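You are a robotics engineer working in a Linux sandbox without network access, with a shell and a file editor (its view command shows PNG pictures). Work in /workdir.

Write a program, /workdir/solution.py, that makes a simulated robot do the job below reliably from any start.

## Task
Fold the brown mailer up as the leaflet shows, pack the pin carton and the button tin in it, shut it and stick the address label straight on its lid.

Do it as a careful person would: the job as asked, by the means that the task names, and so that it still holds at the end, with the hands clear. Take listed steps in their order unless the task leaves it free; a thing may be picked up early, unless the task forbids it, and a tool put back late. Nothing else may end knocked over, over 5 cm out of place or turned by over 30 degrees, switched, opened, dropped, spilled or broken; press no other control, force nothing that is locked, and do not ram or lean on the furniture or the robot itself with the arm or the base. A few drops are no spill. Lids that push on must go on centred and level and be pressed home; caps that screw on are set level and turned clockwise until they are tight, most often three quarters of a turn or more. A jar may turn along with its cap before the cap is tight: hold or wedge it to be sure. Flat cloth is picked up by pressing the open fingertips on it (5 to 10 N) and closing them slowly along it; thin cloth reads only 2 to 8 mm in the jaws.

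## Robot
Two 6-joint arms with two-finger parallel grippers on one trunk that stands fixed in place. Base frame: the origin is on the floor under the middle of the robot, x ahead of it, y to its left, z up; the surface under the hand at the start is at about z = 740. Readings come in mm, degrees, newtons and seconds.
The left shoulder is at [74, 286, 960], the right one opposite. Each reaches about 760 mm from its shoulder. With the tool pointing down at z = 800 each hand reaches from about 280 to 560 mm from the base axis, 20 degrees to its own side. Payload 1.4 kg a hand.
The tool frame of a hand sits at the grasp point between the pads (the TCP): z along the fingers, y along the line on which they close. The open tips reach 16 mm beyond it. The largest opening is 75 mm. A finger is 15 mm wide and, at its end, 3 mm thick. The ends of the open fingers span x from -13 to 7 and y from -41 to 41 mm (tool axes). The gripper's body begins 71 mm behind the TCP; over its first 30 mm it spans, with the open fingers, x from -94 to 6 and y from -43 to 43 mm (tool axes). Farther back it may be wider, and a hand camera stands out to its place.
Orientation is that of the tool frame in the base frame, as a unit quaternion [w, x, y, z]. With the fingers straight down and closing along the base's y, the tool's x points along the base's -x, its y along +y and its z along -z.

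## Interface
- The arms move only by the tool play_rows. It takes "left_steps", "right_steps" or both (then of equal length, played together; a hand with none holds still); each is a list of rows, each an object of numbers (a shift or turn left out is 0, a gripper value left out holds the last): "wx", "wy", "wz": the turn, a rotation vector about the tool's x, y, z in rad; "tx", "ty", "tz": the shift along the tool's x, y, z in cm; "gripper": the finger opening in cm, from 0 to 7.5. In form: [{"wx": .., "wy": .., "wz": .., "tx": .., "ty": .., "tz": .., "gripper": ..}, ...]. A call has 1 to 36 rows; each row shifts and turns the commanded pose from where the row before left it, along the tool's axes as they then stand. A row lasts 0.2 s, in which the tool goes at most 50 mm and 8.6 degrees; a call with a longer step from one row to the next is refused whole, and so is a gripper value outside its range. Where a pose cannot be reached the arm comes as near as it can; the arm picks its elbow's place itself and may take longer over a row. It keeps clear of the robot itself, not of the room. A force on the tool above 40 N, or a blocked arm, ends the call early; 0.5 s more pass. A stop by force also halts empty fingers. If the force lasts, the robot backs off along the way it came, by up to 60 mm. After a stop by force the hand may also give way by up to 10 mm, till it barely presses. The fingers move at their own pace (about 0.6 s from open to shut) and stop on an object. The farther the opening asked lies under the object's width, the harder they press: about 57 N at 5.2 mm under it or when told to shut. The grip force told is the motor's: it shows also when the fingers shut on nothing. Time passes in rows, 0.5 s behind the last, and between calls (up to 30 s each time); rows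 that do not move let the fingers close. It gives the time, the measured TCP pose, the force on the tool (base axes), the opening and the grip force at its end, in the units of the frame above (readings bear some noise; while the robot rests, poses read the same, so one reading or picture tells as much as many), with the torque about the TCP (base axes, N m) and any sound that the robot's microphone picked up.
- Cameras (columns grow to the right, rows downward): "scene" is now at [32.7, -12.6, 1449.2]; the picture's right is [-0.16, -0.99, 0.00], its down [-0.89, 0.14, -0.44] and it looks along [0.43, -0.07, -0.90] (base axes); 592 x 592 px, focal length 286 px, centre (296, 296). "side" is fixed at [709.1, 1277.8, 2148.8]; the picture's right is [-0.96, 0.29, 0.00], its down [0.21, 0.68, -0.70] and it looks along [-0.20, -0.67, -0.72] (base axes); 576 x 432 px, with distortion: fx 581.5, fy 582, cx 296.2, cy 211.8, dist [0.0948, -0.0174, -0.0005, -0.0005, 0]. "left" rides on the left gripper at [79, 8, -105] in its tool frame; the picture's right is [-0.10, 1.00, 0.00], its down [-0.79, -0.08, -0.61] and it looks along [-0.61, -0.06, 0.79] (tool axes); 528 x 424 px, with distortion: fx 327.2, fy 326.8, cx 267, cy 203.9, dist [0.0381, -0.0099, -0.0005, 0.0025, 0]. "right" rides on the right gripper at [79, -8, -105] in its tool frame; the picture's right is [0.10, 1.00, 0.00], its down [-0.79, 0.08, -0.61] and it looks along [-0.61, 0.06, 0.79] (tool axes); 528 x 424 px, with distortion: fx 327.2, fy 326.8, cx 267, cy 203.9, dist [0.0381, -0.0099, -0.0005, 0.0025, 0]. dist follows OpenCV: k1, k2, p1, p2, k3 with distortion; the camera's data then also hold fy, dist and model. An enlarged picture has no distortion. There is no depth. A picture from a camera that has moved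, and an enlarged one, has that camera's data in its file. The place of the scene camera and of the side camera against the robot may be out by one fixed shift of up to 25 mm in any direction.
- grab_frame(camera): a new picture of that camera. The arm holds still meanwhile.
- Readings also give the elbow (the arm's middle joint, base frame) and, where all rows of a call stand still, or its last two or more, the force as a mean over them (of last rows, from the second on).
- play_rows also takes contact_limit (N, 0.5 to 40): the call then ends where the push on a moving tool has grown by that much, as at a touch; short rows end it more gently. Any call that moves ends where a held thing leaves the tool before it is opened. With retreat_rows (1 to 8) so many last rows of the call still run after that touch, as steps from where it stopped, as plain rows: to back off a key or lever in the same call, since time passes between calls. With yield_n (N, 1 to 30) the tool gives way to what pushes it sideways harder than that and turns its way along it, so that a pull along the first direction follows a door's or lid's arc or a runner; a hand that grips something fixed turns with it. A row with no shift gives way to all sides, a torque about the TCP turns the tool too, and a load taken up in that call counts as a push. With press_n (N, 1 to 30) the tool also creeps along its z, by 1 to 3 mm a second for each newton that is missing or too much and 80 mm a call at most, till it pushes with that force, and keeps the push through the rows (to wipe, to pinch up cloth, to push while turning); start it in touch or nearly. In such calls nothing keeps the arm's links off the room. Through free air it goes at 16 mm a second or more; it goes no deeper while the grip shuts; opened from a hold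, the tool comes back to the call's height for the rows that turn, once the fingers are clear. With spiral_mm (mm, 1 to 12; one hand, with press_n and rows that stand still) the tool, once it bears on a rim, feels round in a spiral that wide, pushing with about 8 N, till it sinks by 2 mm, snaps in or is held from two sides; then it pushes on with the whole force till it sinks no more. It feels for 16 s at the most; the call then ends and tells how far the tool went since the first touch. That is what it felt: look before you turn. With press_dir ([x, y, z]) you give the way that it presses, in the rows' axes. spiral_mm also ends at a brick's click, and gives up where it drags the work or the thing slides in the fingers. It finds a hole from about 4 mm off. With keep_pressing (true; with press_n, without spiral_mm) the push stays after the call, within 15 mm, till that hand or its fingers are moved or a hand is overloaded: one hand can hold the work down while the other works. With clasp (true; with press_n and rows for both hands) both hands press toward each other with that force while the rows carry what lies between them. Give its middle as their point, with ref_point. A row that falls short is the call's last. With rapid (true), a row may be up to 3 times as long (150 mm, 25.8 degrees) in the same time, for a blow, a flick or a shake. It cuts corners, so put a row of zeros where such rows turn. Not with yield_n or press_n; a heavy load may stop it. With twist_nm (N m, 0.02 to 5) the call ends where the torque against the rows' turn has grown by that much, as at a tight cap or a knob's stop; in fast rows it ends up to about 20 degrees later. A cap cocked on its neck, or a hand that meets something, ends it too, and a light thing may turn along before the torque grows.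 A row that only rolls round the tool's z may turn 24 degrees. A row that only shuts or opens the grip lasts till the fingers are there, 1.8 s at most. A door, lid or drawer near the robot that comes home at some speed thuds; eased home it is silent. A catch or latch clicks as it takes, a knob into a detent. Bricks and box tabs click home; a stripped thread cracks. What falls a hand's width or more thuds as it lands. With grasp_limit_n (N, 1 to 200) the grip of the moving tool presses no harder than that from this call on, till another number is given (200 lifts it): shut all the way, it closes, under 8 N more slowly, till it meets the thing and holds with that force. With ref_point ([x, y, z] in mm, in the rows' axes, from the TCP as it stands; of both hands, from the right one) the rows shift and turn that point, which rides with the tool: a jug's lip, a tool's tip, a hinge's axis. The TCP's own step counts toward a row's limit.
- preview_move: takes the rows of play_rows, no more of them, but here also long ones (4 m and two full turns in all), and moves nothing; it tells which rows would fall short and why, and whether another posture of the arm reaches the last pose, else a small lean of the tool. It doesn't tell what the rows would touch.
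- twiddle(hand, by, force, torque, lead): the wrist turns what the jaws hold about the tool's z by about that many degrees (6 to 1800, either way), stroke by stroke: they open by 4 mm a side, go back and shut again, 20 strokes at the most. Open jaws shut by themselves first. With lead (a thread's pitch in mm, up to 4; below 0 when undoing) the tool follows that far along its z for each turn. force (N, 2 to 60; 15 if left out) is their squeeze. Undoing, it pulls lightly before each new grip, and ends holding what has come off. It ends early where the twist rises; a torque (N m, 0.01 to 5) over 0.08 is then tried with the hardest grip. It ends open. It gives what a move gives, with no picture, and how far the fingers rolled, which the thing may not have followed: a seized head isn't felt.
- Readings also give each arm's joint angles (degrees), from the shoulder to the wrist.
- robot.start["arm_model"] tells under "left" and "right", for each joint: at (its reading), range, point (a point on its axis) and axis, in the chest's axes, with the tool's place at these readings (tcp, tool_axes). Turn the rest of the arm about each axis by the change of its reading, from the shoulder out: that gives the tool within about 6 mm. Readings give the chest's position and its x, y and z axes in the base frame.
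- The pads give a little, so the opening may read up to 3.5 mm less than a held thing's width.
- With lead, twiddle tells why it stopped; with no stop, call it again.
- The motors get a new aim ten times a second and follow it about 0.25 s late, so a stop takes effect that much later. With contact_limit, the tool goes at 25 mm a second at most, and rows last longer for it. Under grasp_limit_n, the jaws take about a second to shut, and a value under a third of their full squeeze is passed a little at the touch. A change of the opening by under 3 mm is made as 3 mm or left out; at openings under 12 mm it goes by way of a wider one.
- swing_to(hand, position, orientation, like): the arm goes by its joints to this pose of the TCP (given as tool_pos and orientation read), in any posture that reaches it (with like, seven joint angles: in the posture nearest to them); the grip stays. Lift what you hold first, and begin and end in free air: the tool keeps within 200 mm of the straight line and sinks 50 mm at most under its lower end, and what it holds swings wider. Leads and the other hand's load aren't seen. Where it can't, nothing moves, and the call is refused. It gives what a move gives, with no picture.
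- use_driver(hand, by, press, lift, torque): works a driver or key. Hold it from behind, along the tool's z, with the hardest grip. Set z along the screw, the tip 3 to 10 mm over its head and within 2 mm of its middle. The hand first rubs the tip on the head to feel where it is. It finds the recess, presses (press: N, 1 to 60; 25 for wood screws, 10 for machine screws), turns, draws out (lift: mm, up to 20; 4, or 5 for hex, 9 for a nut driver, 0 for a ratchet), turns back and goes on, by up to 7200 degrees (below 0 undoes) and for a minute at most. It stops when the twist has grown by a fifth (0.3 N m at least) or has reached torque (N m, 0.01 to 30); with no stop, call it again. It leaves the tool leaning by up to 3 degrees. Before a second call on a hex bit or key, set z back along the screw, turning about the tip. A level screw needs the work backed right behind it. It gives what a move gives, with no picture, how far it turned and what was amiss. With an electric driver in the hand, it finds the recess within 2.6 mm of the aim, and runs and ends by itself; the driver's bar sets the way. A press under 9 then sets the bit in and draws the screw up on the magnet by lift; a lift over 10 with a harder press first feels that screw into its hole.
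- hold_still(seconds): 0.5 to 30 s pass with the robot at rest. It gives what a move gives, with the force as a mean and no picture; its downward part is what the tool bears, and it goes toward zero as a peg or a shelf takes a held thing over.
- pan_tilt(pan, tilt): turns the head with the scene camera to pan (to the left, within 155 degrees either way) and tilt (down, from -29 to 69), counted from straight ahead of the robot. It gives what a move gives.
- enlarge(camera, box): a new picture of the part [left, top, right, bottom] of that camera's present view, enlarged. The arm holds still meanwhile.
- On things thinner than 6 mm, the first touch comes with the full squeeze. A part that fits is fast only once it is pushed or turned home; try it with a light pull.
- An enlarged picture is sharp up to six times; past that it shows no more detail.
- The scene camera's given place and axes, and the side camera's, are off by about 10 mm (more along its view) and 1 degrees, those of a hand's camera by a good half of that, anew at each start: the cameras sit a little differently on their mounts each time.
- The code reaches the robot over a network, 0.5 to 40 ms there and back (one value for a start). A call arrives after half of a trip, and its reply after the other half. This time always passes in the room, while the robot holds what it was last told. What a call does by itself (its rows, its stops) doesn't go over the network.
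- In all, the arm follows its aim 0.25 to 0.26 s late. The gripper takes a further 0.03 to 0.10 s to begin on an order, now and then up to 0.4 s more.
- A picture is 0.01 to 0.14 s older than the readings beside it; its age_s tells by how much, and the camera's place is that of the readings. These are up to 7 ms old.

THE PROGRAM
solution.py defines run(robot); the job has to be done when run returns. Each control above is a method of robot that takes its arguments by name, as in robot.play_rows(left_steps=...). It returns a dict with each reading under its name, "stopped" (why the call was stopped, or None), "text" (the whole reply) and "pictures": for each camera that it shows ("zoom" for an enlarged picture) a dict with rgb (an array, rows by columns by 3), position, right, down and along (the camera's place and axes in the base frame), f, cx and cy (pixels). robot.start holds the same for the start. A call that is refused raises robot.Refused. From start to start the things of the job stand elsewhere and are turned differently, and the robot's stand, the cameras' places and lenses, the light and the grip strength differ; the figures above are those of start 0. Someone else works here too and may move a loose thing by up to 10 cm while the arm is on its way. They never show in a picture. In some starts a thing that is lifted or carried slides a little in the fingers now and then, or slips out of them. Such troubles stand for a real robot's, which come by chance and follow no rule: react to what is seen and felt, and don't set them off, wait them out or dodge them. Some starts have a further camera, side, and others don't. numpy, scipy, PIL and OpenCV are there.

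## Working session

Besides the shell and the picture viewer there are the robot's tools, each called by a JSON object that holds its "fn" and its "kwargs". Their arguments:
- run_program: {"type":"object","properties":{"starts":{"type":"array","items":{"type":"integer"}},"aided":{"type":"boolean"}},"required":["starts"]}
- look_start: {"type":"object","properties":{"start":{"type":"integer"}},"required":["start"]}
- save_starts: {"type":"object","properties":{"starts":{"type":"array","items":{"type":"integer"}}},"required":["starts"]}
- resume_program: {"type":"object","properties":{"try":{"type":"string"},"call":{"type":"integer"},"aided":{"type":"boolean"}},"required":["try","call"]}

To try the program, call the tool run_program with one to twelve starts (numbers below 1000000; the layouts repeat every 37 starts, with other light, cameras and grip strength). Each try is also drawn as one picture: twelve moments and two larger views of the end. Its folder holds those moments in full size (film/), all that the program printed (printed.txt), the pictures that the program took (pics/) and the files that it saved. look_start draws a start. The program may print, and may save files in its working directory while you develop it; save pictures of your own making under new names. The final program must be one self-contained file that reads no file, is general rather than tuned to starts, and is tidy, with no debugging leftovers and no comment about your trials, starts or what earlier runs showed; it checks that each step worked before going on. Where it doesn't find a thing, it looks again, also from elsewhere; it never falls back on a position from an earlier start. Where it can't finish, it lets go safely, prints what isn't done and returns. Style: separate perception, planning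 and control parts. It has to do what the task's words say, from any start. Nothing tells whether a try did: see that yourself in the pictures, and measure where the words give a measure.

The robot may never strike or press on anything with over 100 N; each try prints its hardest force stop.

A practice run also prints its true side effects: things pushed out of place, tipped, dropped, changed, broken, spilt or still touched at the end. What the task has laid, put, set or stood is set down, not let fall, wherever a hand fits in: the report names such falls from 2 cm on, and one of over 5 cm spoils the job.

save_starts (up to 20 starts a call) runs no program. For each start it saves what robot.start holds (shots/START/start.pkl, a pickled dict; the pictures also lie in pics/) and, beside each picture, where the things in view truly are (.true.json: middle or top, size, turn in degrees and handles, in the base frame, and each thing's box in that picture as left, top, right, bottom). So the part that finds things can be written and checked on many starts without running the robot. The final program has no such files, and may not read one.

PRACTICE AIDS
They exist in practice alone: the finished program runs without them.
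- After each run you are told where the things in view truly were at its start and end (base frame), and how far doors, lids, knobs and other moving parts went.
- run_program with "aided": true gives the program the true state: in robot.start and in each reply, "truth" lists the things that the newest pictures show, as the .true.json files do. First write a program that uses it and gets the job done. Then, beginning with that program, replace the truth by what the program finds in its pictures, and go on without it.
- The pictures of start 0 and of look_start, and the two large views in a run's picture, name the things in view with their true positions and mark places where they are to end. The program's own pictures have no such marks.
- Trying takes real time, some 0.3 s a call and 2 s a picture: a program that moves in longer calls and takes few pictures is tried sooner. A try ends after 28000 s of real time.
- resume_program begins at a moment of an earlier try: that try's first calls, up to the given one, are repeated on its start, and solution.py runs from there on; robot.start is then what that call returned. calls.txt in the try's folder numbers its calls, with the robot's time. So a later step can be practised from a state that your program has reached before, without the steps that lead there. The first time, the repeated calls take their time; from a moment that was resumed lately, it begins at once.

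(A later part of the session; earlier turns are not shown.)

```bash
cd /workdir && cat src/h_job.py
```

```text
# =========================================================================== control: the job

class Job:
    """Does the steps one after the other, and looks after each whether it has worked."""

    def __init__(self, robot):
        self.motion, self.world = Motion(robot), World()
        self.arms = self.motion.arms
        self.planner = Planner(self.world, self.arms)
        self.hands = Hands(self.motion, Eyes(robot, self.arms), self.planner)
        self.lookout = Lookout(self.hands)
        self.packed = []  # the corners of the items in the mailer, against its base
        self.tried = 0  # strokes made so far for the step in hand

    @property
    def mailer(self):
        return self.world.mailer

    def slide(self, route):
        """Slide the mailer along a route, as far as the hands can go."""
        plan, place = self.planner.tow(route)
        if plan:
            done = self.hands.perform(plan)
        else:
            strokes, place = self.planner.drag(route)
            done = self.hands.drag(strokes)
        if done:
            self.world.mailer = self.mailer.but(place)
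        self.lookout.look()

    def attempts(self, count):
        """Count some attempts, with more and more liberty to do things in another way."""
        for attempt in range(count):
            self.planner.whim = 5 * attempt
            yield attempt

    def prepare(self, what, ways, **options):
        """A plan for one of the strokes that ways gives, the mailer being slid to where it can be made."""
        for _ in range(7):
            strokes, holds = ways()
            plan = self.planner.here(strokes, holds, **options)
            if plan:
                return plan
            route = self.planner.route(strokes, holds, 24, **options)
            if route is None:
                break
            self.slide(route)
            self.planner.whim += 3
        raise Trouble("there is no room on the table for " + what)

    def achieve(self, what, done, ways, tries=6):
        """Repeat the strokes that ways gives until done says so."""
        for self.tried in self.attempts(tries):
            if self.mailer["rear"] > 4:
                self.hands.perform(self.prepare("setting the mailer down", lambda: (pats(self.mailer), None)))
                self.lookout.look()
            if done():
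                return
            self.hands.perform(self.prepare(what, ways))
            self.lookout.look()
        if not done():
            raise Trouble(what + " did not work")

    def set_up(self):
        self.lookout.calibrate()
        self.lookout.survey()
        self.lookout.look()

    def lay_out(self):
        """Turn the flat mailer so that its front is about towards the robot; later steps slide it on as they need."""
        for _ in self.attempts(6):
            route = self.planner.route(front_folds(self.mailer.but(front=45), [59]))
            if route is None or norm((route[-1] - route[0]) * [1, 1, 3]) < 70:
                return
            self.slide(route)

    def raise_walls(self):
        """The back wall is half raised first, as a low lid tips the mailer and an upright one is in the hands' way."""
        def lift(name, least):
            self.achieve(f"lifting the {name} wall", lambda: self.mailer[name] > least,
                         lambda: (lifts(self.mailer, name), None), 8)

        def push(name, least, top):
            self.achieve(f"folding the {name} wall", lambda: self.mailer[name] > least,
                         lambda: wall_pushes(self.mailer, name, top + min(2 * self.tried, 7)))
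        lift("back", 27)
        lift("front", 39)
        self.achieve("folding the front wall", lambda: self.mailer["front"] > 62, lambda: (front_folds(self.mailer), None), 4)
        push("back", 42, 100)
        push("front", 75, 149)
        push("back", 83, 149)

    def turn_ears(self):
        for name in ("back_earR", "front_earR", "back_earL", "front_earL"):
            self.achieve("turning an ear in", lambda: self.mailer[name] > 68,
                         lambda: ear_pushes(self.mailer, name), 6)

    def close_side(self, letter):
        def ways():
            for ear in ("back_ear" + letter, "front_ear" + letter):
                if self.mailer[ear] < 58:
                    return ear_pushes(self.mailer, ear)
            if self.mailer["outer" + letter] < 32:
                return side_lifts(self.mailer, letter)
            lean = self.mailer["back"] + self.mailer["lid"] / 2
            loose = not any(map(self.mailer.side_is_home, "LR"))
            if loose and not 84.5 < lean < 90 and not {self.tried - 2, self.tried - 1} <= settings:
                settings.add(self.tried)
                return back_settings(self.mailer)
            return roll_overs(self.mailer, letter)
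        settings = set()
        self.achieve("closing a side", lambda: self.mailer.side_is_home(letter), ways, 10)

    def pack(self, name, x, squeeze):
        """Set an item down in the mailer, x to the right of its middle, holding it with a force of squeeze."""
        def drops(pitch=31):
            return item_drops(self.mailer, item_grip(pitch), ITEMS[name][1], squeeze, x)

        def in_place(arm):
            return confirmed or self.lookout.still_at(arm, name, things[name].T)

        things, here = self.world.things, self.planner.here
        for attempt in self.attempts(8):
            before = things[name]
            self.lookout.find_item(name)
            confirmed = attempt > 0 and gap(before.T, things[name].T)[0] < 5
            if self.mailer.holds(things[name]):
                item = things.pop(name)
                self.packed.append(apply(inverse(self.mailer.base) @ item.T, item.outline))
                return
            self.prepare("packing", lambda: (drops(), None), spare=ITEMS)
            plans = (here(item_picks(self.mailer, things[name], pitch, squeeze), spare=[name], arms=[arm])
                     for pitch, arm in product((31, 27, 35), self.arms) if here(drops(pitch), spare=ITEMS, arms=[arm]))
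            pick = next(filter(None, plans), None)
            if not pick:
                plan, shift = self.planner.fetch(name)
                if self.hands.perform(plan, check=in_place):
                    things[name] = things[name].at(frame(shift) @ things[name].T)
            elif self.hands.perform(pick, check=in_place):
                self.transfer(name, pick, x, squeeze)
        raise Trouble(f"packing the {name} did not work")

    def transfer(self, name, pick, x, squeeze):
        """Carry an item that has been picked up into the mailer; if that cannot be done, put it back."""
        def holding():
            return abs(arm.opening - width) < 6

        def load():
            return apply(inverse(grip), item.outline - ITEM_HEIGHT / 2 * EZ)

        def dropping():
            plan = self.planner.here(item_drops(self.mailer, grip, width, squeeze, x, floor), spare=ITEMS, arms=[arm])
            return plan and plan.stroke

        arm, width, base, item = pick.arm, ITEMS[name][1], self.mailer.base, self.world.things.pop(name)
        grip = inverse(item.T) @ base @ pick.stroke.work[-1].pose
        floor = ITEM_HEIGHT * any((corners[:, 0] * np.sign(x)).max() > 4 for corners in self.packed)
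        try:
            for _ in range(4):
                drop = holding() and dropping()
                if drop and self.hands.carry(arm, self.mailer.base @ drop.poses[0], load()) and self.hands.mailer_stays(arm):
                    grip = self.lookout.grip_on(arm, name, grip)
                    drop = dropping() or drop
                    if holding() and self.motion.follow(arm, [step._replace(opening=0) for step in drop.work], self.mailer.base):
                        item = item.at(arm.pose @ inverse(grip))
                        self.hands.finish(arm, drop)
                        return
        finally:
            if arm in self.hands.busy and holding() or gap(arm.aimed, base @ pick.stroke.poses[-1])[0] < 5:
                self.hands.carry(arm, base @ pick.stroke.poses[-1], load())
                self.motion.follow(arm, pick.stroke.work[::-1], base)
            elif arm in self.hands.busy:
                item = item.at(frame(np.r_[arm.pose[:2, 3], item.T[2, 3]], item.T[:3, :3]))
            self.hands.busy.discard(arm)
            self.world.things[name] = item

    def fold_tuck(self):
        """The tuck flap is to keep enough of its fold to be guided in, and enough spring to keep the lid shut."""
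        top = 110
        self.lookout.look()
        for _ in self.attempts(6):
            if self.mailer["tuck"] > 57:
                return
            self.hands.perform(self.prepare("folding the tuck flap", lambda: tuck_folds(self.mailer, top)))
            self.lookout.look()
            top += (62 - self.mailer["tuck"]) / 0.7 if self.mailer["tuck"] > 42 else 3
        raise Trouble("folding the tuck flap did not work")

    def fold_wings(self):
        """Each hand lays a wing flat while the other one holds the lid."""
        for _ in self.attempts(4):
            last, first = sorted("LR", key=lambda letter: self.mailer["wing" + letter])
            if self.mailer["wing" + last] > 90:
                return
            plan = self.prepare("folding the wings", lambda: (wing_folds(self.mailer, last), wing_folds(self.mailer, first)))
            grip = self.planner.here(lid_grips(self.mailer, last), arms=[plan.arm])
            self.hands.perform(plan, grip and grip.stroke)
            self.lookout.look()
        if min(self.mailer["wingL"], self.mailer["wingR"]) < 85:
            raise Trouble("folding the wings did not work")

    def shut_lid(self):
        def ways():
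            if self.mailer["lid"] > 63 and self.mailer["tuck"] > 85:
                return lid_presses(self.mailer), None
            return tuck_ins(self.mailer)
        self.achieve("shutting the lid", lambda: self.mailer["lid"] > 87, ways, 5)

    def take_label(self):
        """Peel the label off its feeder; gives the hand's grip on it and the plan for pressing it on, or None."""
        def picks(arm):
            plans = {grip: self.planner.here(label_picks(self.mailer, label, grip), spare=["feeder"], arms=[arm])
                     for grip in LABEL_GRIPS}
            return {grip: plan for grip, plan in plans.items() if plan}

        def ways():
            lays.update({lay: grip for grip in grips for lay in label_lays(self.mailer, grip)})
            return label_dabs(self.mailer, [(0, 22)]), list(lays)

        def in_place(arm):
            return self.tried > 0 and gap(before, label)[0] < 5 or self.lookout.still_at(arm, "label", label)

        before = self.world.label
        self.lookout.find_label()
        label, lays = self.world.label, {}
        arm = max(self.arms, key=lambda arm: len(picks(arm)))
        grips = picks(arm)
        if not grips:
            raise Trouble("the label is out of reach")
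        plan = self.prepare("sticking the label on", ways, arms=[self.planner.other(arm)])
        pick = picks(arm).get(lays[plan.hold])
        return (lays[plan.hold], plan) if pick and self.hands.perform(pick, check=in_place) else None

    def lay_label(self, grip, plan):
        """Bring the held label square over its place, lay it on and press it, and let go; False if it is not in the hand."""
        presser, press, arm, lay = plan
        move, load = np.eye(4), TIP + [[-30, 0, LABEL_FREE], [30, 0, LABEL_FREE]]
        for _ in range(3):
            self.hands.make_way(arm, self.mailer.base @ lay.poses)
            if self.hands.carry(arm, self.mailer.base @ lay.poses[0], load) and self.hands.mailer_stays(arm):
                break
        self.hands.travel(presser, self.planner.vantage(presser, 20))
        for _ in range(5):
            self.motion.follow(arm, [lay.work[1]._replace(exact=False)], move @ self.mailer.base)
            label = self.lookout.label_in(arm, grip)
            if label is None:
                self.hands.back_off(arm)
                return False
            more = squaring(self.mailer, label)
            far, angle = gap(label, more @ label)
            if far < 4 and angle < 1.2:
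                break
            move = blend(move, more @ move, 0.8)
        if self.hands.work(arm, lay.work[2:], move):
            pressing = self.hands.begin(presser, press)
            self.hands.finish(arm, lay, move)
            if pressing:
                self.hands.finish(presser, press)
        return True

    def stick_label(self):
        spots = list(product((-18, 18), (34, 17, 0, -17, -35)))
        for self.tried in self.attempts(4):
            if self.lookout.label_on_lid() is None:
                taken = self.take_label()
                if taken:
                    self.lay_label(*taken)
                self.lookout.look()
            elif self.hands.perform(self.prepare("pressing the label on", lambda: (label_dabs(self.mailer, spots), None))):
                self.lookout.look()
                label = self.lookout.label_on_lid()
                if label is not None and abs(bearing(label[:3, 0])) < 6:
                    return
                break
        raise Trouble("the label does not lie straight on the lid")

    def stand_clear(self):
        self.hands.let_go()
        for arm in self.arms:
            self.hands.go(arm, self.planner.parked(arm))

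    def steps(self):
        """What is to be done, in the leaflet's order."""
        return {
            "finding the things": self.set_up,
            "laying the mailer out": self.lay_out,
            "raising the front and back walls": self.raise_walls,
            "turning the ears in": self.turn_ears,
            "closing the left side": lambda: self.close_side("L"),
            "closing the right side": lambda: self.close_side("R"),
            "packing the button tin": lambda: self.pack("button tin", 34, 12),
            "packing the pin carton": lambda: self.pack("pin carton", -32, 6),
            "folding the tuck flap": self.fold_tuck,
            "folding the wings": self.fold_wings,
            "shutting the lid": self.shut_lid,
            "sticking the label on": self.stick_label,
            "seeing that the lid stays shut": self.shut_lid,
        }


def run(robot):
    job, troubles = Job(robot), (Trouble, robot.Refused)
    left = job.steps()
    try:
        for name, step in list(left.items()):
            try:
                step()
            except troubles:
                job.hands.let_go()
                if job.lookout.seen:
                    job.lookout.look()
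                step()
            del left[name]
    except troubles as trouble:
        print(f"Stopped: {trouble}. Not done: {', '.join(left)}.")
    try:
        job.stand_clear()
    except troubles as trouble:
        print(f"The hands are not parked: {trouble}.")
```

```bash
cd /workdir && cat src/g_hands.py
```

```text
# =========================================================================== control: working with the hands

class Hands:
    """Carries plans out."""

    def __init__(self, motion, eyes, planner):
        self.motion, self.eyes, self.planner = motion, eyes, planner
        self.world, self.arms, self.busy = planner.world, planner.arms, planner.busy

    def way_to(self, arm, goal, opening, load=None):
        """Rows that lead through free air to the joint readings goal; the other arm is parked if it bars the way."""
        try:
            return np.vstack([arm.aim, self.planner.path(arm, goal, opening, load)])
        except Trouble:
            other = self.planner.other(arm)
            if other in self.busy:
                raise
            self.motion.glide(other, self.planner.path(other, self.planner.parked(other), other.opening), other.opening)
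            return np.vstack([arm.aim, self.planner.path(arm, goal, opening, load)])

    def travel(self, arm, goal, opening=75):
        """Take an arm through free air to the joint readings goal."""
        for _ in range(2):
            if np.abs(goal - arm.aim).max() < 1e-3:
                return
            narrow = min(opening, arm.opening)
            rows = self.way_to(arm, goal, narrow)
            if self.motion.glide(arm, np.vstack([rows[1:], goal]), [narrow] * (len(rows) - 1) + [opening]):
                return self.motion.trim(arm, 0.7)
            self.motion.glide(arm, rows[norm(rows - arm.q).argmin()::-1][:4], narrow)
        raise Trouble(f"the {arm.hand} arm is blocked")

    def carry(self, arm, pose, load):
        """Take a hand and the points of its load to a pose; False if the robot stopped on the way."""
        self.busy.add(arm)
        return self.motion.glide(arm, self.way_to(arm, arm.reach(pose)[0], arm.opening, load)[1:], 0, carrying=True)

    def park(self, arm):
        self.travel(arm, self.planner.parked(arm))

    def make_way(self, arm, poses):
        """Park the other arm if it stands where an arm is to go."""
        other = self.planner.other(arm)
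        if other not in self.busy and apart(arm.balls(arm.reach(poses)[0], 75), other.standing).min() < 50:
            self.park(other)

    def go(self, arm, goal):
        self.make_way(arm, arm.pose_at(goal))
        self.travel(arm, goal)

    def back_off(self, arm):
        """Let go, and draw the fingers out the way they point."""
        opening = min(75, arm.opening + 16) if arm.opening > 1 else 0
        self.busy.discard(arm)
        for _ in range(3):
            out = frame(15 * EZ) @ arm.aimed @ frame(-65 * EZ)
            self.motion.play({arm: [(arm.aim, opening)] * 3}, grasp_limit_n=200)
            if self.motion.glide(arm, arm.reach(between(arm.aimed, out, 12, 6))[0], opening):
                return

    def let_go(self):
        for arm in sorted(self.busy, key=lambda arm: -arm.pose[2, 3]):
            self.back_off(arm)

    def work(self, arm, steps, move=np.eye(4)):
        """Follow steps that are given against the mailer's base, displaced by a move, and back off if that fails."""
        done = self.motion.follow(arm, steps, move @ self.world.mailer.base)
        if not done:
            self.back_off(arm)
        return done

    def mailer_stays(self, arm):
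        """Glance at the mailer before a hand touches it; False if it has been moved by more than a stroke can allow for."""
        before = self.world.mailer
        views = [self.eyes.view("scene", widened(before.corners, 110)), self.eyes.view(arm.hand)]
        self.world.mailer = displaced(views, before)
        return self.world.mailer.offset(before) < 18

    def begin(self, arm, stroke, check=None):
        """Bring a hand to a stroke's first step and, if check agrees there, do its work; if False, the hand is clear."""
        try:
            self.travel(arm, arm.reach(self.world.mailer.base @ stroke.poses[0])[0], stroke.openings[0])
        except Trouble:
            return False
        if check and not check(arm):
            return False
        self.busy.add(arm)
        return self.work(arm, stroke.work[1:])

    def finish(self, arm, stroke, move=np.eye(4)):
        done = self.work(arm, stroke.leave, move)
        self.busy.discard(arm)
        return done

    def perform(self, plan, steadying=None, check=None):
        """Do a stroke, with the other hand holding the mailer or out of the way; False if it was broken off.

        The working hand does the hold steadying, if that is given, until the other one has taken hold.
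        check tells a hand that has come near whether its goal is still in place, if that is not the mailer.
        """
        world, before, (arm, stroke, helper, hold) = self.world, self.world.mailer, plan
        check = check or self.mailer_stays

        def expect(step):
            folds = step.shape.folds if step.shape else {}
            world.mailer = world.mailer.but(**{name: angle for name, angle in folds.items() if angle != before[name]})

        self.make_way(helper or arm, before.base @ (hold or stroke).poses)
        if steadying and not self.begin(arm, steadying, check):
            return False
        held = not hold or self.begin(helper, hold, check)
        if steadying:
            self.finish(arm, steadying)
        if not held:
            return False
        if hold:
            expect(hold.work[-1])
        pressed = hold and len(hold.footing)
        done = self.begin(arm, stroke, None if pressed else check) and self.finish(arm, stroke)
        if done:
            expect(stroke.leave[-1])
        if hold:
            self.make_way(helper, before.base @ hold.poses)
            self.finish(helper, hold)
            expect(hold.leave[-1])
        world.mailer = world.mailer.but(heel=0)
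        return done

    def drag(self, strokes):
        """Slide the mailer under the fingertips of both hands."""
        self.make_way(self.arms[0], self.world.mailer.base @ strokes[self.arms[0]].poses[:3])
        pressing = list(takewhile(lambda arm: self.begin(arm, strokes[arm], self.mailer_stays), self.arms))
        base = self.world.mailer.base

        def catching_up(arm):
            last, rest = strokes[arm].leave[-4:-2]
            lag = (apply(last.pose, TIP) - apply(inverse(base) @ arm.pose, TIP)) * [1, 1, 0]
            return [last._replace(pose=frame(unit(lag) * min(norm(lag), 30)) @ last.pose), rest]
        done = (len(pressing) == 2 and self.motion.follow_together({arm: strokes[arm].leave[:-3] for arm in pressing}, base)
                and self.motion.follow_together({arm: catching_up(arm) for arm in pressing}, base))
        for arm in pressing:
            if done:
                self.work(arm, strokes[arm].leave[-2:])
            else:
                self.back_off(arm)
        self.busy.clear()
        return done


# =========================================================================== control: looking about

class Lookout:
    """Brings the cameras to where they see something, and keeps the world up to date."""

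    def __init__(self, hands):
        self.eyes, self.hands, self.planner, self.world, self.arms = hands.eyes, hands, hands.planner, hands.world, hands.arms
        self.seen = None  # the mailer at the last look

    def watch(self, aside=0):
        """Put both hands where their cameras overlook the mailer."""
        goals = {arm: self.planner.vantage(arm, aside) for arm in self.arms}
        for arm in sorted(goals, key=lambda arm: -apart(arm.balls(goals[arm], 75), self.planner.other(arm).standing)[0]):
            self.hands.go(arm, goals[arm])

    def overviews(self):
        """Views of the table, first from the fixed cameras and then from the hands as they go over it."""
        for camera in self.eyes.fixed:
            yield self.eyes.view(camera, rectangle(700, 1400) + [500, 0, TABLE])
        for (x, y), arm in product(((430, 330), (430, 80), (300, 480), (560, 400)), self.arms):
            self.hands.go(arm, self.planner.looks_down(arm, np.array([x, y * arm.side, TABLE]), (400, 460))[0])
            yield self.eyes.view(arm.hand)

    def find_blank(self):
        for view in self.overviews():
            mailer, share = locate([view], Mailer([410, 40, 0]), 270, 180)
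            if share > 0.6:
                return mailer
        raise Trouble("the mailer is not to be seen")

    def sight_blank(self, camera, within):
        """A camera's frame against the flat mailer, with its covariance."""
        mailer = self.world.mailer
        view = self.eyes.view(camera, widened(mailer.corners, within) if camera in self.eyes.fixed else None)
        view.T = mailer.base @ inverse(locate([view], mailer, within, 0)[0].base) @ view.T
        spread = camera_by_blank(view, mailer)
        return inverse(mailer.base) @ view.T, spread

    def blank_in_scene(self):
        """The flat mailer as the scene camera sees it."""
        view = self.eyes.view("scene", widened(self.world.mailer.corners, 130))
        return locate([view], self.world.mailer, 130, 0)[0]

    def calibrate(self):
        """Measure the errors of the arms and of the cameras, with the flat mailer as the target, which has to lie still."""
        world = self.world
        for _ in range(3):
            self.watch()
            world.mailer = self.find_blank()
            self.hands.park(self.arms[1])
            before = self.blank_in_scene()
            self.measure_arms()
            if self.blank_in_scene().offset(before) < 12:
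                break
        for name in self.eyes.fixed:
            self.eyes.fixed[name] = world.mailer.base @ self.sight_blank(name, 60)[0]
        self.seen = world.mailer

    def measure_arms(self):
        world, sightings = self.world, []
        for arm in self.arms:
            for count, q in enumerate(self.planner.round_trip(arm, apply(world.mailer.base, 50 * EY), 12)):
                self.hands.travel(arm, q)
                camera, spread = self.sight_blank(arm.hand, 90 if count < 4 else 45)
                if spread is not None:
                    sightings.append(Sighting(arm, arm.q, arm.way, camera, spread))
                    if count in (0, 3):
                        world.mailer = calibrate(self.arms, sightings, world.mailer)
            self.hands.park(arm)
        world.mailer = calibrate(self.arms, sightings, world.mailer)

    def survey(self):
        """Find the table's edge and all that stands on it."""
        views = list(islice(self.overviews(), len(self.eyes.fixed) + 2))
        self.world.edge = find_table_edge(views)
        self.world.things["leaflet"] = find_leaflet(views) or self.world.things["leaflet"]
        self.find_label()
        for name in ITEMS:
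            self.find_item(name)

    def spot(self, view, name, near, within):
        view.hide(self.world.things["leaflet"])
        return find_thing(view, name, near, within)

    def find(self, name, z, last, tolerance):
        """Frame of a thing, which is looked for from close by: where it was last seen, then wherever it seems to be."""
        def guesses():
            if last is not None:
                yield np.r_[last[:2, 3], z]
            for view in self.overviews():
                T, error = self.spot(view, name, [420, 0, z], 680)
                if error < 18:
                    yield T[:3, 3]

        for near in guesses():
            arm = min(self.arms, key=lambda arm: norm(arm.shoulder - near))
            for q in self.planner.looks_down(arm, near, (240, 290)):
                self.hands.go(arm, q)
                view = self.eyes.view(arm.hand, widened(near[None], 130))
                T, error = self.spot(view, name, near, 150)
                if error < tolerance:
                    return fit_thing([view], name, T, [0, 0, 3, 5, 5, 0])[0] if name in ITEMS else T
        raise Trouble(f"the {name} is not to be seen")

    def find_item(self, name):
        world, last = self.world, self.world.things.get(name)
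        packed = last is not None and world.mailer.holds(last)
        T = self.find(name, TABLE + ITEM_HEIGHT / 2 + CARD * packed, last and last.T, 16 if packed else 7)
        world.things[name] = Prism(T, rectangle(*ITEMS[name]), ITEM_HEIGHT)

    def find_label(self):
        world = self.world
        world.label = self.find("label", TABLE + FEEDER_HEIGHT, world.label, 5)
        world.things["feeder"] = Prism(world.label @ frame([0, 28, -FEEDER_HEIGHT / 2]), rectangle(120, 143), FEEDER_HEIGHT)

    def still_at(self, arm, name, T):
        """Whether a hand that has come near a thing sees it where it was."""
        seen, share = fit_thing([self.eyes.view(arm.hand, widened(T[None, :3, 3], 110))], name, T, [0, 0, 8, 15, 15, 0])
        far, angle = gap(T, seen)
        return share > 0.6 and far < (9 if name in ITEMS else 16) and angle < 9

    def grip_on(self, arm, name, grip):
        """The tool's frame against the item that it holds, which may have slid between the fingers."""
        view = self.eyes.view(arm.hand)
        seen, share = fit_thing([view], name, arm.pose @ inverse(grip), [0, 5, 0, 8, 1, 4])
        return inverse(seen) @ arm.pose if share > 0.6 else grip

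    def label_in(self, arm, grip):
        """Frame of the label that a hand holds over the mailer, or None if it is not there."""
        world, T = self.world, arm.pose @ inverse(peeled(0, 0, *grip))
        points = widened(np.vstack([world.mailer.corners, T[:3, 3]]), 40)
        views = [self.eyes.view(camera, points) for camera in self.eyes.lenses if camera != arm.hand]
        box = fit_shape(views, world.mailer, {}, (4, 3, 2))
        T, share = fit_thing(views, "label", T, [6, 3, 6, 8, 8, 5])
        return world.mailer.base @ inverse(box.base) @ T if share > 0.6 else None

    def label_on_lid(self):
        """Frame of the label against its place on the lid, or None if it is not seen there."""
        seat = self.world.mailer.base @ label_seat(self.world.mailer)
        views = [self.eyes.view(camera, widened(seat[None, :3, 3], 110)) for camera in self.eyes.lenses]
        T, share = fit_thing(views, "label", seat, [0, 0, 8, 15, 15, 2])
        return inverse(seat) @ T if share > 0.6 else None

    def look(self):
        """See where the mailer is and how it is folded; if it is not made out, look again from elsewhere."""
        world, around, best = self.world, 60, (0.6, None)
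        for aside in (0, 20, -25, 35, 0):
            self.watch(aside)
            views = [self.eyes.view(camera, widened(world.mailer.corners, around)) for camera in self.eyes.lenses]
            mailer, share = track(views, self.seen, world.mailer)
            if share > 0.75 and mailer.offset(world.mailer) < 70 and around == 60:
                best = share, mailer
                break
            if share > 0.6:
                best, world.mailer, around = max(best, (share, mailer), key=lambda each: each[0]), world.mailer.but(mailer.place), 60
            else:
                world.mailer, around = locate(views, world.mailer, 240, 180)[0], 220 if around == 60 else 60
        if best[1] is None:
            raise Trouble("the mailer cannot be made out")
        self.seen = world.mailer = best[1]
```

```bash
cd /workdir && cat dev/h.py && cat dev/off.py
```

```text
# ---- dev harness
import pickle,time,re,base64,zlib,io
np.set_printoptions(suppress=True,linewidth=200,precision=1,legacy="1.25")
NM={'front wall':'front','back wall':'back','lid':'lid','tuck flap':'tuck'}
for a,b in (('left','L'),('right','R')):
    NM.update({a+' outer wall':'outer'+b,a+' wall top':'top'+b,a+' inner wall':'inner'+b,a+' back ear':'back_ear'+b,a+' front ear':'front_ear'+b,a+' lid wing':'wing'+b})
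def sh(f): return ' '.join(f"{k.replace('front_ear','fe').replace('back_ear','be').replace('outer','o').replace('inner','i').replace('top','t').replace('wing','w')}={v:.0f}" for k,v in f.items() if abs(v)>1.5)
class Spy:
    def __init__(s,r): s.r=r; s.start=r.start; s.n=0; s.zooms=0; s.tr={}; s.ang={}; s.note(r.start); s.ims=[]; s.cams={}; s.t=0
    def note(s,r):
        s.seen={}; s.t=r.get('time_s',getattr(s,'t',0))
        for t in r.get('truth',[]):
            s.tr[t['name']]=t
            if t['name'][13:] in NM: s.seen[NM[t['name'][13:]]]=t['now']
        s.ang.update(s.seen)
    def __getattr__(s,k):
        def f(**kw):
            s.n+=1; s.zooms+=k=="enlarge"; r=getattr(s.r,k)(**kw); s.note(r)
            if k=='play_rows':
                ex=[l for l in r['text'].split('\n') if l and not re.match(r'(left_|right_|time_s|chest|head|left joints|right joints|truth|stops so far)',l)]
                if ex: say('   !',s.n,str(ex)[:130])
            return r
        return f
    def mailer(s):
        b=s.tr['brown mailer']; return Mailer([*b['centre'][:2],b['yaw']],**s.ang)
    def pic(s,tag,cams=('scene','side'),c=None,rad=200):
        c=apply(JOBS[0].mailer.base,[0,20,50]) if c is None else c
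        for cam in cams:
            if cam in HANDS: im=s.grab_frame(camera=cam)['pictures'][cam]['rgb']
            else:
                if cam not in s.cams:
                    try: s.cams[cam]=s.grab_frame(camera=cam)['pictures'][cam]
                    except Exception: s.cams[cam]=None
                p=s.cams[cam]
                if p is None: continue
                d=c-p['position'];z=d@p['along'];u=d@p['right']/z*p['f']+p['cx'];v=d@p['down']/z*p['f']+p['cy'];w=rad/z*p['f']
                im=s.enlarge(camera=cam,box=[int(u-w),int(v-w*.75),int(u+w),int(v+w*.75)])['pictures']['zoom']['rgb']
            im=cv2.cvtColor(im,cv2.COLOR_RGB2BGR);h=im.shape[0];k=min(h,int(im.shape[1]*.75));im=cv2.resize(im[(h-k)//2:(h+k)//2],(400,300),interpolation=cv2.INTER_AREA)
            cv2.putText(im,tag,(3,14),0,.5,(0,255,255),1);s.ims.append(im)
    def done(s):
        if s.ims:
            n=min(4,len(s.ims))
            ims=s.ims+[0*s.ims[0]]*(-len(s.ims)%n);cv2.imwrite('m.png',np.vstack([np.hstack(ims[i:i+n]) for i in range(0,len(ims),n)]))
class P_(pickle.Pickler):
    def persistent_id(s,o):
        if isinstance(o,Spy): return 'spy'
        if isinstance(o,type) and globals().get(o.__name__) is o and o.__module__==__name__: return o.__name__
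class U_(pickle.Unpickler):
    def persistent_load(s,k): return s.spy if k=='spy' else globals()[k]
SUM=[]; QLOG=[]
QUIET=False
def say(*a): QUIET or print(*a); print(*a,file=TR,flush=True); SUM.append(' '.join(map(str,a)))
STATE=None; VERBOSE=False; PICS=None
def stepwise(mo,spy):
    f=Motion.follow
    def follow(self,arm,steps,base,**kw):
        if not VERBOSE or len(steps)>30: return f(self,arm,steps,base,**kw)
        for st in steps:
            old=dict(spy.ang); ok=f(self,arm,[st],base,**kw); r=self.reply; m=spy.mailer(); iB=inverse(m.base)
            print(f"    {spy.n} {arm.hand[0]} tip={apply(iB@arm.pose,TIP).round()} e={(iB[:3,:3]@(apply(arm.pose,TIP)-apply(arm.aimed,TIP))).round()} F={(iB[:3,:3]@r[arm.hand+'_ft_force']).round()} w={arm.opening:.0f}/{r[arm.hand+'_finger_force']:.0f} B={apply(inverse(base),m.base[:3,3])[:2].round()},{wrap(m.place[2]-bearing(base[:3,0])):.0f},{spy.tr['brown mailer']['tilt']}",sh({k:v for k,v in spy.seen.items() if abs(v-old.get(k,0))>1}))
            if PICS and len(steps)>3: spy.pic(str(spy.n),PICS,rad=150)
            if not ok: return False
        return True
    Motion.follow=follow
_rd=Motion.read; TR=open('trace.txt','w'); OLD={}
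def _read(s,r):
    before=[a.q.copy() for a in s.arms]; op=[a.opening for a in s.arms]; _rd(s,r); spy=SPY[0]; j=JOBS[0]
    if j.mailer is None or j.world.label is None: return
    m=tm() if spy.tr else j.mailer; iB=inverse(m.base); o=f'{spy.n} t={spy.t:.0f}'
    for a,q,w in zip(s.arms,before,op):
        if abs(a.q-q).max()>.004 or abs(a.opening-w)>1:
            o+=f" {a.hand[0]} tip={apply(iB@a.pose,TIP).round()} e={(iB[:3,:3]@(apply(a.pose,TIP)-apply(a.aimed,TIP))).round()} F={(iB[:3,:3]@r[a.hand+'_ft_force']).round()} w={a.opening:.0f}"
    if spy.tr: o+=f" B={m.place.round()},{spy.tr['brown mailer']['tilt']} "+' '.join(sh({k:99}).replace('99',f'{v:.0f}') for k,v in spy.seen.items() if abs(v-OLD.get(k,0))>1.5); OLD.update({k:v for k,v in spy.seen.items() if abs(v-OLD.get(k,0))>1.5})
    lb=spy.tr.get('address label')
    if lb and OLD.get('lb',lb['centre']+[lb['yaw']])!=lb['centre']+[lb['yaw']]: T=iB@true('address label'); o+=f" LB={T[:3,3].round()},{bearing(T[:3,0]):.0f},{lb['tilt']}"
    if lb: OLD['lb']=lb['centre']+[lb['yaw']]
    print(re.sub(r'\.(?=[ \]])','',re.sub(' +',' ',o)).replace('[ ','['),r['stopped'] or '',file=TR,flush=True)
Motion.read=_read
VLOG=[]; LOOKS=[]; SPY=[]; JOBS=[]
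_vi=View.__init__
def _vinit(s,picture,T,balls=(),balance=None):
    s.k=len(VLOG); cv2.imwrite(f'v{s.k}.jpg',picture['rgb'][...,::-1],[cv2.IMWRITE_JPEG_QUALITY,96,cv2.IMWRITE_JPEG_SAMPLING_FACTOR,cv2.IMWRITE_JPEG_SAMPLING_FACTOR_444])
    VLOG.append(dict(k=s.k,n=SPY[0].n,p={k:v for k,v in picture.items() if k!='rgb'},T=T,balls=balls,balance=balance)); _vi(s,picture,T,balls,balance)
View.__init__=_vinit
def dump(): pickle.dump(dict(views=VLOG,looks=LOOKS,fits=FITS),open('log.pkl','wb'))
def save(s):
    spy=SPY[0]; b=io.BytesIO(); r=s.motion.reply; s.motion.reply={k:v for k,v in r.items() if k!='pictures'}
    P_(b).dump((s.__dict__,spy.n,spy.tr,spy.ang)); open(f'ck{spy.n}.txt','w').write('STATE='+repr(base64.b64encode(zlib.compress(b.getvalue())))+'\n')
_sl=Job.slide
def _slide(s,r): say('  slide to',r[-1].round()); _sl(s,r)
Job.slide=_slide
_pf=Hands.perform
def perform(s,plan,*a,**k):
    T=plan.stroke.poses[0]; print(file=TR,end='\n',*(f"  do {plan.arm.hand[0]} z={T[:3,2].round(1)} at={T[:3,3].round()} n={len(plan.stroke.steps)}",'hold '+str(plan.hold.poses[2][:3,3].round()) if plan.hold else ''))
    return _pf(s,plan,*a,**k)
Hands.perform=perform
TRUST=True
def hook(j):
    spy=SPY[0]; look=Lookout.look; cal=Lookout.calibrate; fi=Lookout.find_item; fl=Lookout.find_label
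    def true(n):
        t=spy.tr[n]; return j.D@level_frame([*t['centre'][:2],t['yaw']],t['centre'][2])
    def tm():
        T=true('brown mailer'); m=spy.mailer().but([*T[:2,3],bearing(T[:3,0])]); tl=spy.tr['brown mailer']['tilt']
        if tl>3 and m['back']<60: m=m.but(rear=tl); m=m.but(m.place-np.r_[m.base[:2,:2]@m.folded('base')[:2,3],0])
        return m
    j_=dict(last=None)
    def calibrate_(s):
        cal(s)
        if spy.tr: j.D=j.mailer.base@inverse(spy.mailer().base); say('cal',j.mailer.place,spy.mailer().place,round(spy.t))
        save(j)
    def look_(s,*a,**k):
        n0=len(VLOG); pred=j.mailer; del QLOG[:]
        if not TRUST: globals()['track']=lambda views,l,m:(m,1)
        look(s,*a,**k); est=j.mailer; t=tm() if spy.tr else est; last=getattr(j,'last',pred)
        LOOKS.append(dict(views=list(range(n0,len(VLOG))),n=spy.n,things={k:(v.T,v.outline,v.thickness) for k,v in j.world.things.items()},tilt=spy.tr['brown mailer']['tilt'] if spy.tr else 0,**{k:(m.place,m.folds) for k,m in dict(pred=pred,est=est,true=t,last=last).items()}))
        if not TRUST: j.world.mailer=t
        j.last=j.mailer
        err=sh({k:est[k]-t[k] for k in t.folds if abs(est[k]-t[k])>(7 if 'ear' in k else 4)})+(' P'+str(est.place-t.place) if norm((est.place-t.place)[:2])>2.5 or abs(wrap(est.place[2]-t.place[2]))>1 else '')
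        say(f"#{spy.n} t={spy.t:.0f}",t.place.round() if gap(t.base,last.base)[0]>3 else '',sh({k:v+1e-3*0 for k,v in t.folds.items() if abs(v-last[k])>2.5}),'TILT' if LOOKS[-1]['tilt']>3 else '','ERR '+err if TRUST and err else '',QLOG if len(QLOG)>1 or QLOG[0]<.8 else ''); save(j); dump()
    def cmp(n,T):
        if n in spy.tr: d=inverse(true(n))@T; say('   ',n,'err',d[:2,3],round(wrap(bearing(d[:3,0]),180),1),'at',true(n)[:3,3].round())
    def fi_(s,n,*a,**k): fi(s,n,*a,**k); cmp(n,j.world.things[n].T)
    def fl_(s): fl(s); cmp('address label',j.world.label)
    Lookout.look,Lookout.calibrate,Lookout.find_item,Lookout.find_label=look_,calibrate_,fi_,fl_
    globals().update(true=true,tm=tm)
STATES={}; run0=run
def tell(*a): print(*a,file=TR,flush=True)
_tk=track
def track(*a): m,q=_tk(*a); QLOG.append(round(q,2)); return m,q
_dp=displaced
def displaced(v,m):
    r=_dp(v,m); t=tm() if SPY[0].tr else r
    if r is not m or t.offset(m)>6: say('   glance',v[0].k,'moved',round(r.offset(m)),'true',round(t.offset(m)),'left',round(t.offset(r)))
    return r
_ft=fit_thing; FITS=[]
def fit_thing(v,n,T,s):
    R,q=_ft(v,n,T,s); d=inverse(T)@R; k='address label' if n=='label' else n; e=''
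    FITS.append(dict(views=[x.k for x in v],Ts=[x.T for x in v],name=n,T=T,s=s,true=true(k) if k in SPY[0].tr else None))
    if k in SPY[0].tr: E=inverse(true(k))@R; e=f"err {E[:3,3]} {wrap(bearing(E[:3,0]),180):.1f} tilt {SPY[0].tr[k]['tilt']}"
    say('   fit',n,v[0].k,'d',d[:3,3],np.degrees(rotvec(d)),f'q={q:.2f}',e); return R,q
_ti=Trouble.__init__
def _tinit(s,*a): Exception.__init__(s,*a); print('TROUBLE',SPY[0].n,*a); tell('TROUBLE',*a)
Trouble.__init__=_tinit
def whole(job,spy,first=0,last=99):
    st=dict(list(job.steps().items())[first:last]); J=Job
    class Fake:
        def __getattr__(s,k): globals()['Job']=J; return getattr(job,k)
        def steps(s): globals()['Job']=J; return st
    globals()['Job']=lambda r:Fake(); run0(spy.r)
    if spy.tr: m=spy.mailer(); iB=inverse(tm().base); print('END',sh(m.folds),*[f"{n[-6:]} {(iB@true(n))[:3,3].round()} {bearing((iB@true(n))[:3,0]):.0f}" for n in ('address label',*ITEMS)])
def run(robot):
    global STATE; t=robot.start['time_s']; STATE=STATES[min(STATES,key=lambda k:abs(k-t))] if t>1 else None
    spy=Spy(robot); SPY.append(spy); job=Job.__new__(Job) if STATE else Job(spy); hook(job); JOBS.append(job); t0=time.time(); stepwise(None,spy)
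    if STATE:
        u=U_(io.BytesIO(zlib.decompress(base64.b64decode(STATE)))); u.spy=spy
        d,spy.n,tr,ang=u.load(); job.__dict__.update(d); spy.tr={**tr,**spy.tr}; spy.ang={**ang,**spy.ang}
    try: main(job,spy)
    except Exception:
        import traceback; print(traceback.format_exc()[-400:] if 'Trouble' not in traceback.format_exc()[-100:] else traceback.format_exc()[-80:])
    dump(); spy.done(); print('real',round(time.time()-t0),'cpu',round(time.process_time()))
exec(open('/workdir/dev/lib.py').read())
class Fake:
    def __init__(s,st): s.start=st
class FM(Motion):
    rows=0
    def play(s,tracks,carrying=False,**o):
        for a,t in tracks.items():
            a.aim=np.array(t[-1][0]); a.q=a.aim.copy()
            if t[-1][1] is not None: a.opening=s.asked[a.hand]=t[-1][1]
            if o.get('grasp_limit_n') in (6,12) and a.opening==0: a.opening=51
        s.rows+=len(t)+3; return True
Lookout.look=lambda s,*a,**k:s.watch()
def _fi(s,n): s.hands.go(s.arms[0],s.planner.looks_down(s.arms[0],s.world.things[n].T[:3,3],(240,290))[0])
def _fl(s): s.hands.go(s.arms[1],s.planner.looks_down(s.arms[1],s.world.label[:3,3],(240,290))[0])
Lookout.find_item,Lookout.find_label=_fi,_fl
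OUT=[]; _pf=Hands.perform
def perform(s,plan,*a,**k):
    r=_pf(s,plan); OUT.append(plan.arm.hand[0]); m=s.world.mailer
    if plan.hold and 'front' in plan.hold.touches: s.world.mailer=m.but(front=min(m['front'],90))
    return r
Hands.perform=perform
class Off(Job):
    def __init__(s,i):
        Job.__init__(s,Fake(shot(i))); s.motion.__class__=FM; s.world.__dict__.update(offline(i)[0].__dict__); OUT.clear(); s.out=OUT
        for a in s.arms: s.hands.park(a)
    def slide(s,r):
        Job.slide(s,r); p=s.mailer.place; s.out.append(f'({p[0]:.0f},{p[1]:.0f},{wrap(p[2]):.0f})')
def go(i):
    j=Off(i); t=time.process_time()
    try:
        for n,f in (('',j.lay_out),('W',j.raise_walls),('E',j.turn_ears),('S',lambda:[j.close_side(c) for c in 'LR']),('P',lambda:[j.pack('button tin',34,12),j.pack('pin carton',-32,6)]),
                ('Wi',lambda:[j.fold_tuck(),j.fold_wings()]),('T',j.shut_lid),('L',j.stick_label)):
            j.out.append(' '+n+':'); f()
    except Exception as e:
        j.out.append(' FAIL '+repr(e)); pickle.dump((j.mailer.place,j.mailer.folds,[a.aim for a in j.arms]),open(f'/tmp/fail{i}.pkl','wb'))
        if not isinstance(e,Trouble): import traceback; traceback.print_exc()
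    print(i,''.join(j.out),f'sim {j.motion.rows*.2:.0f} cpu {time.process_time()-t:.0f}',flush=True)
if __name__=='__main__':
    from multiprocessing import Pool
    Pool(2).map(go,[int(a) for a in sys.argv[1:]] or range(37),1)
```

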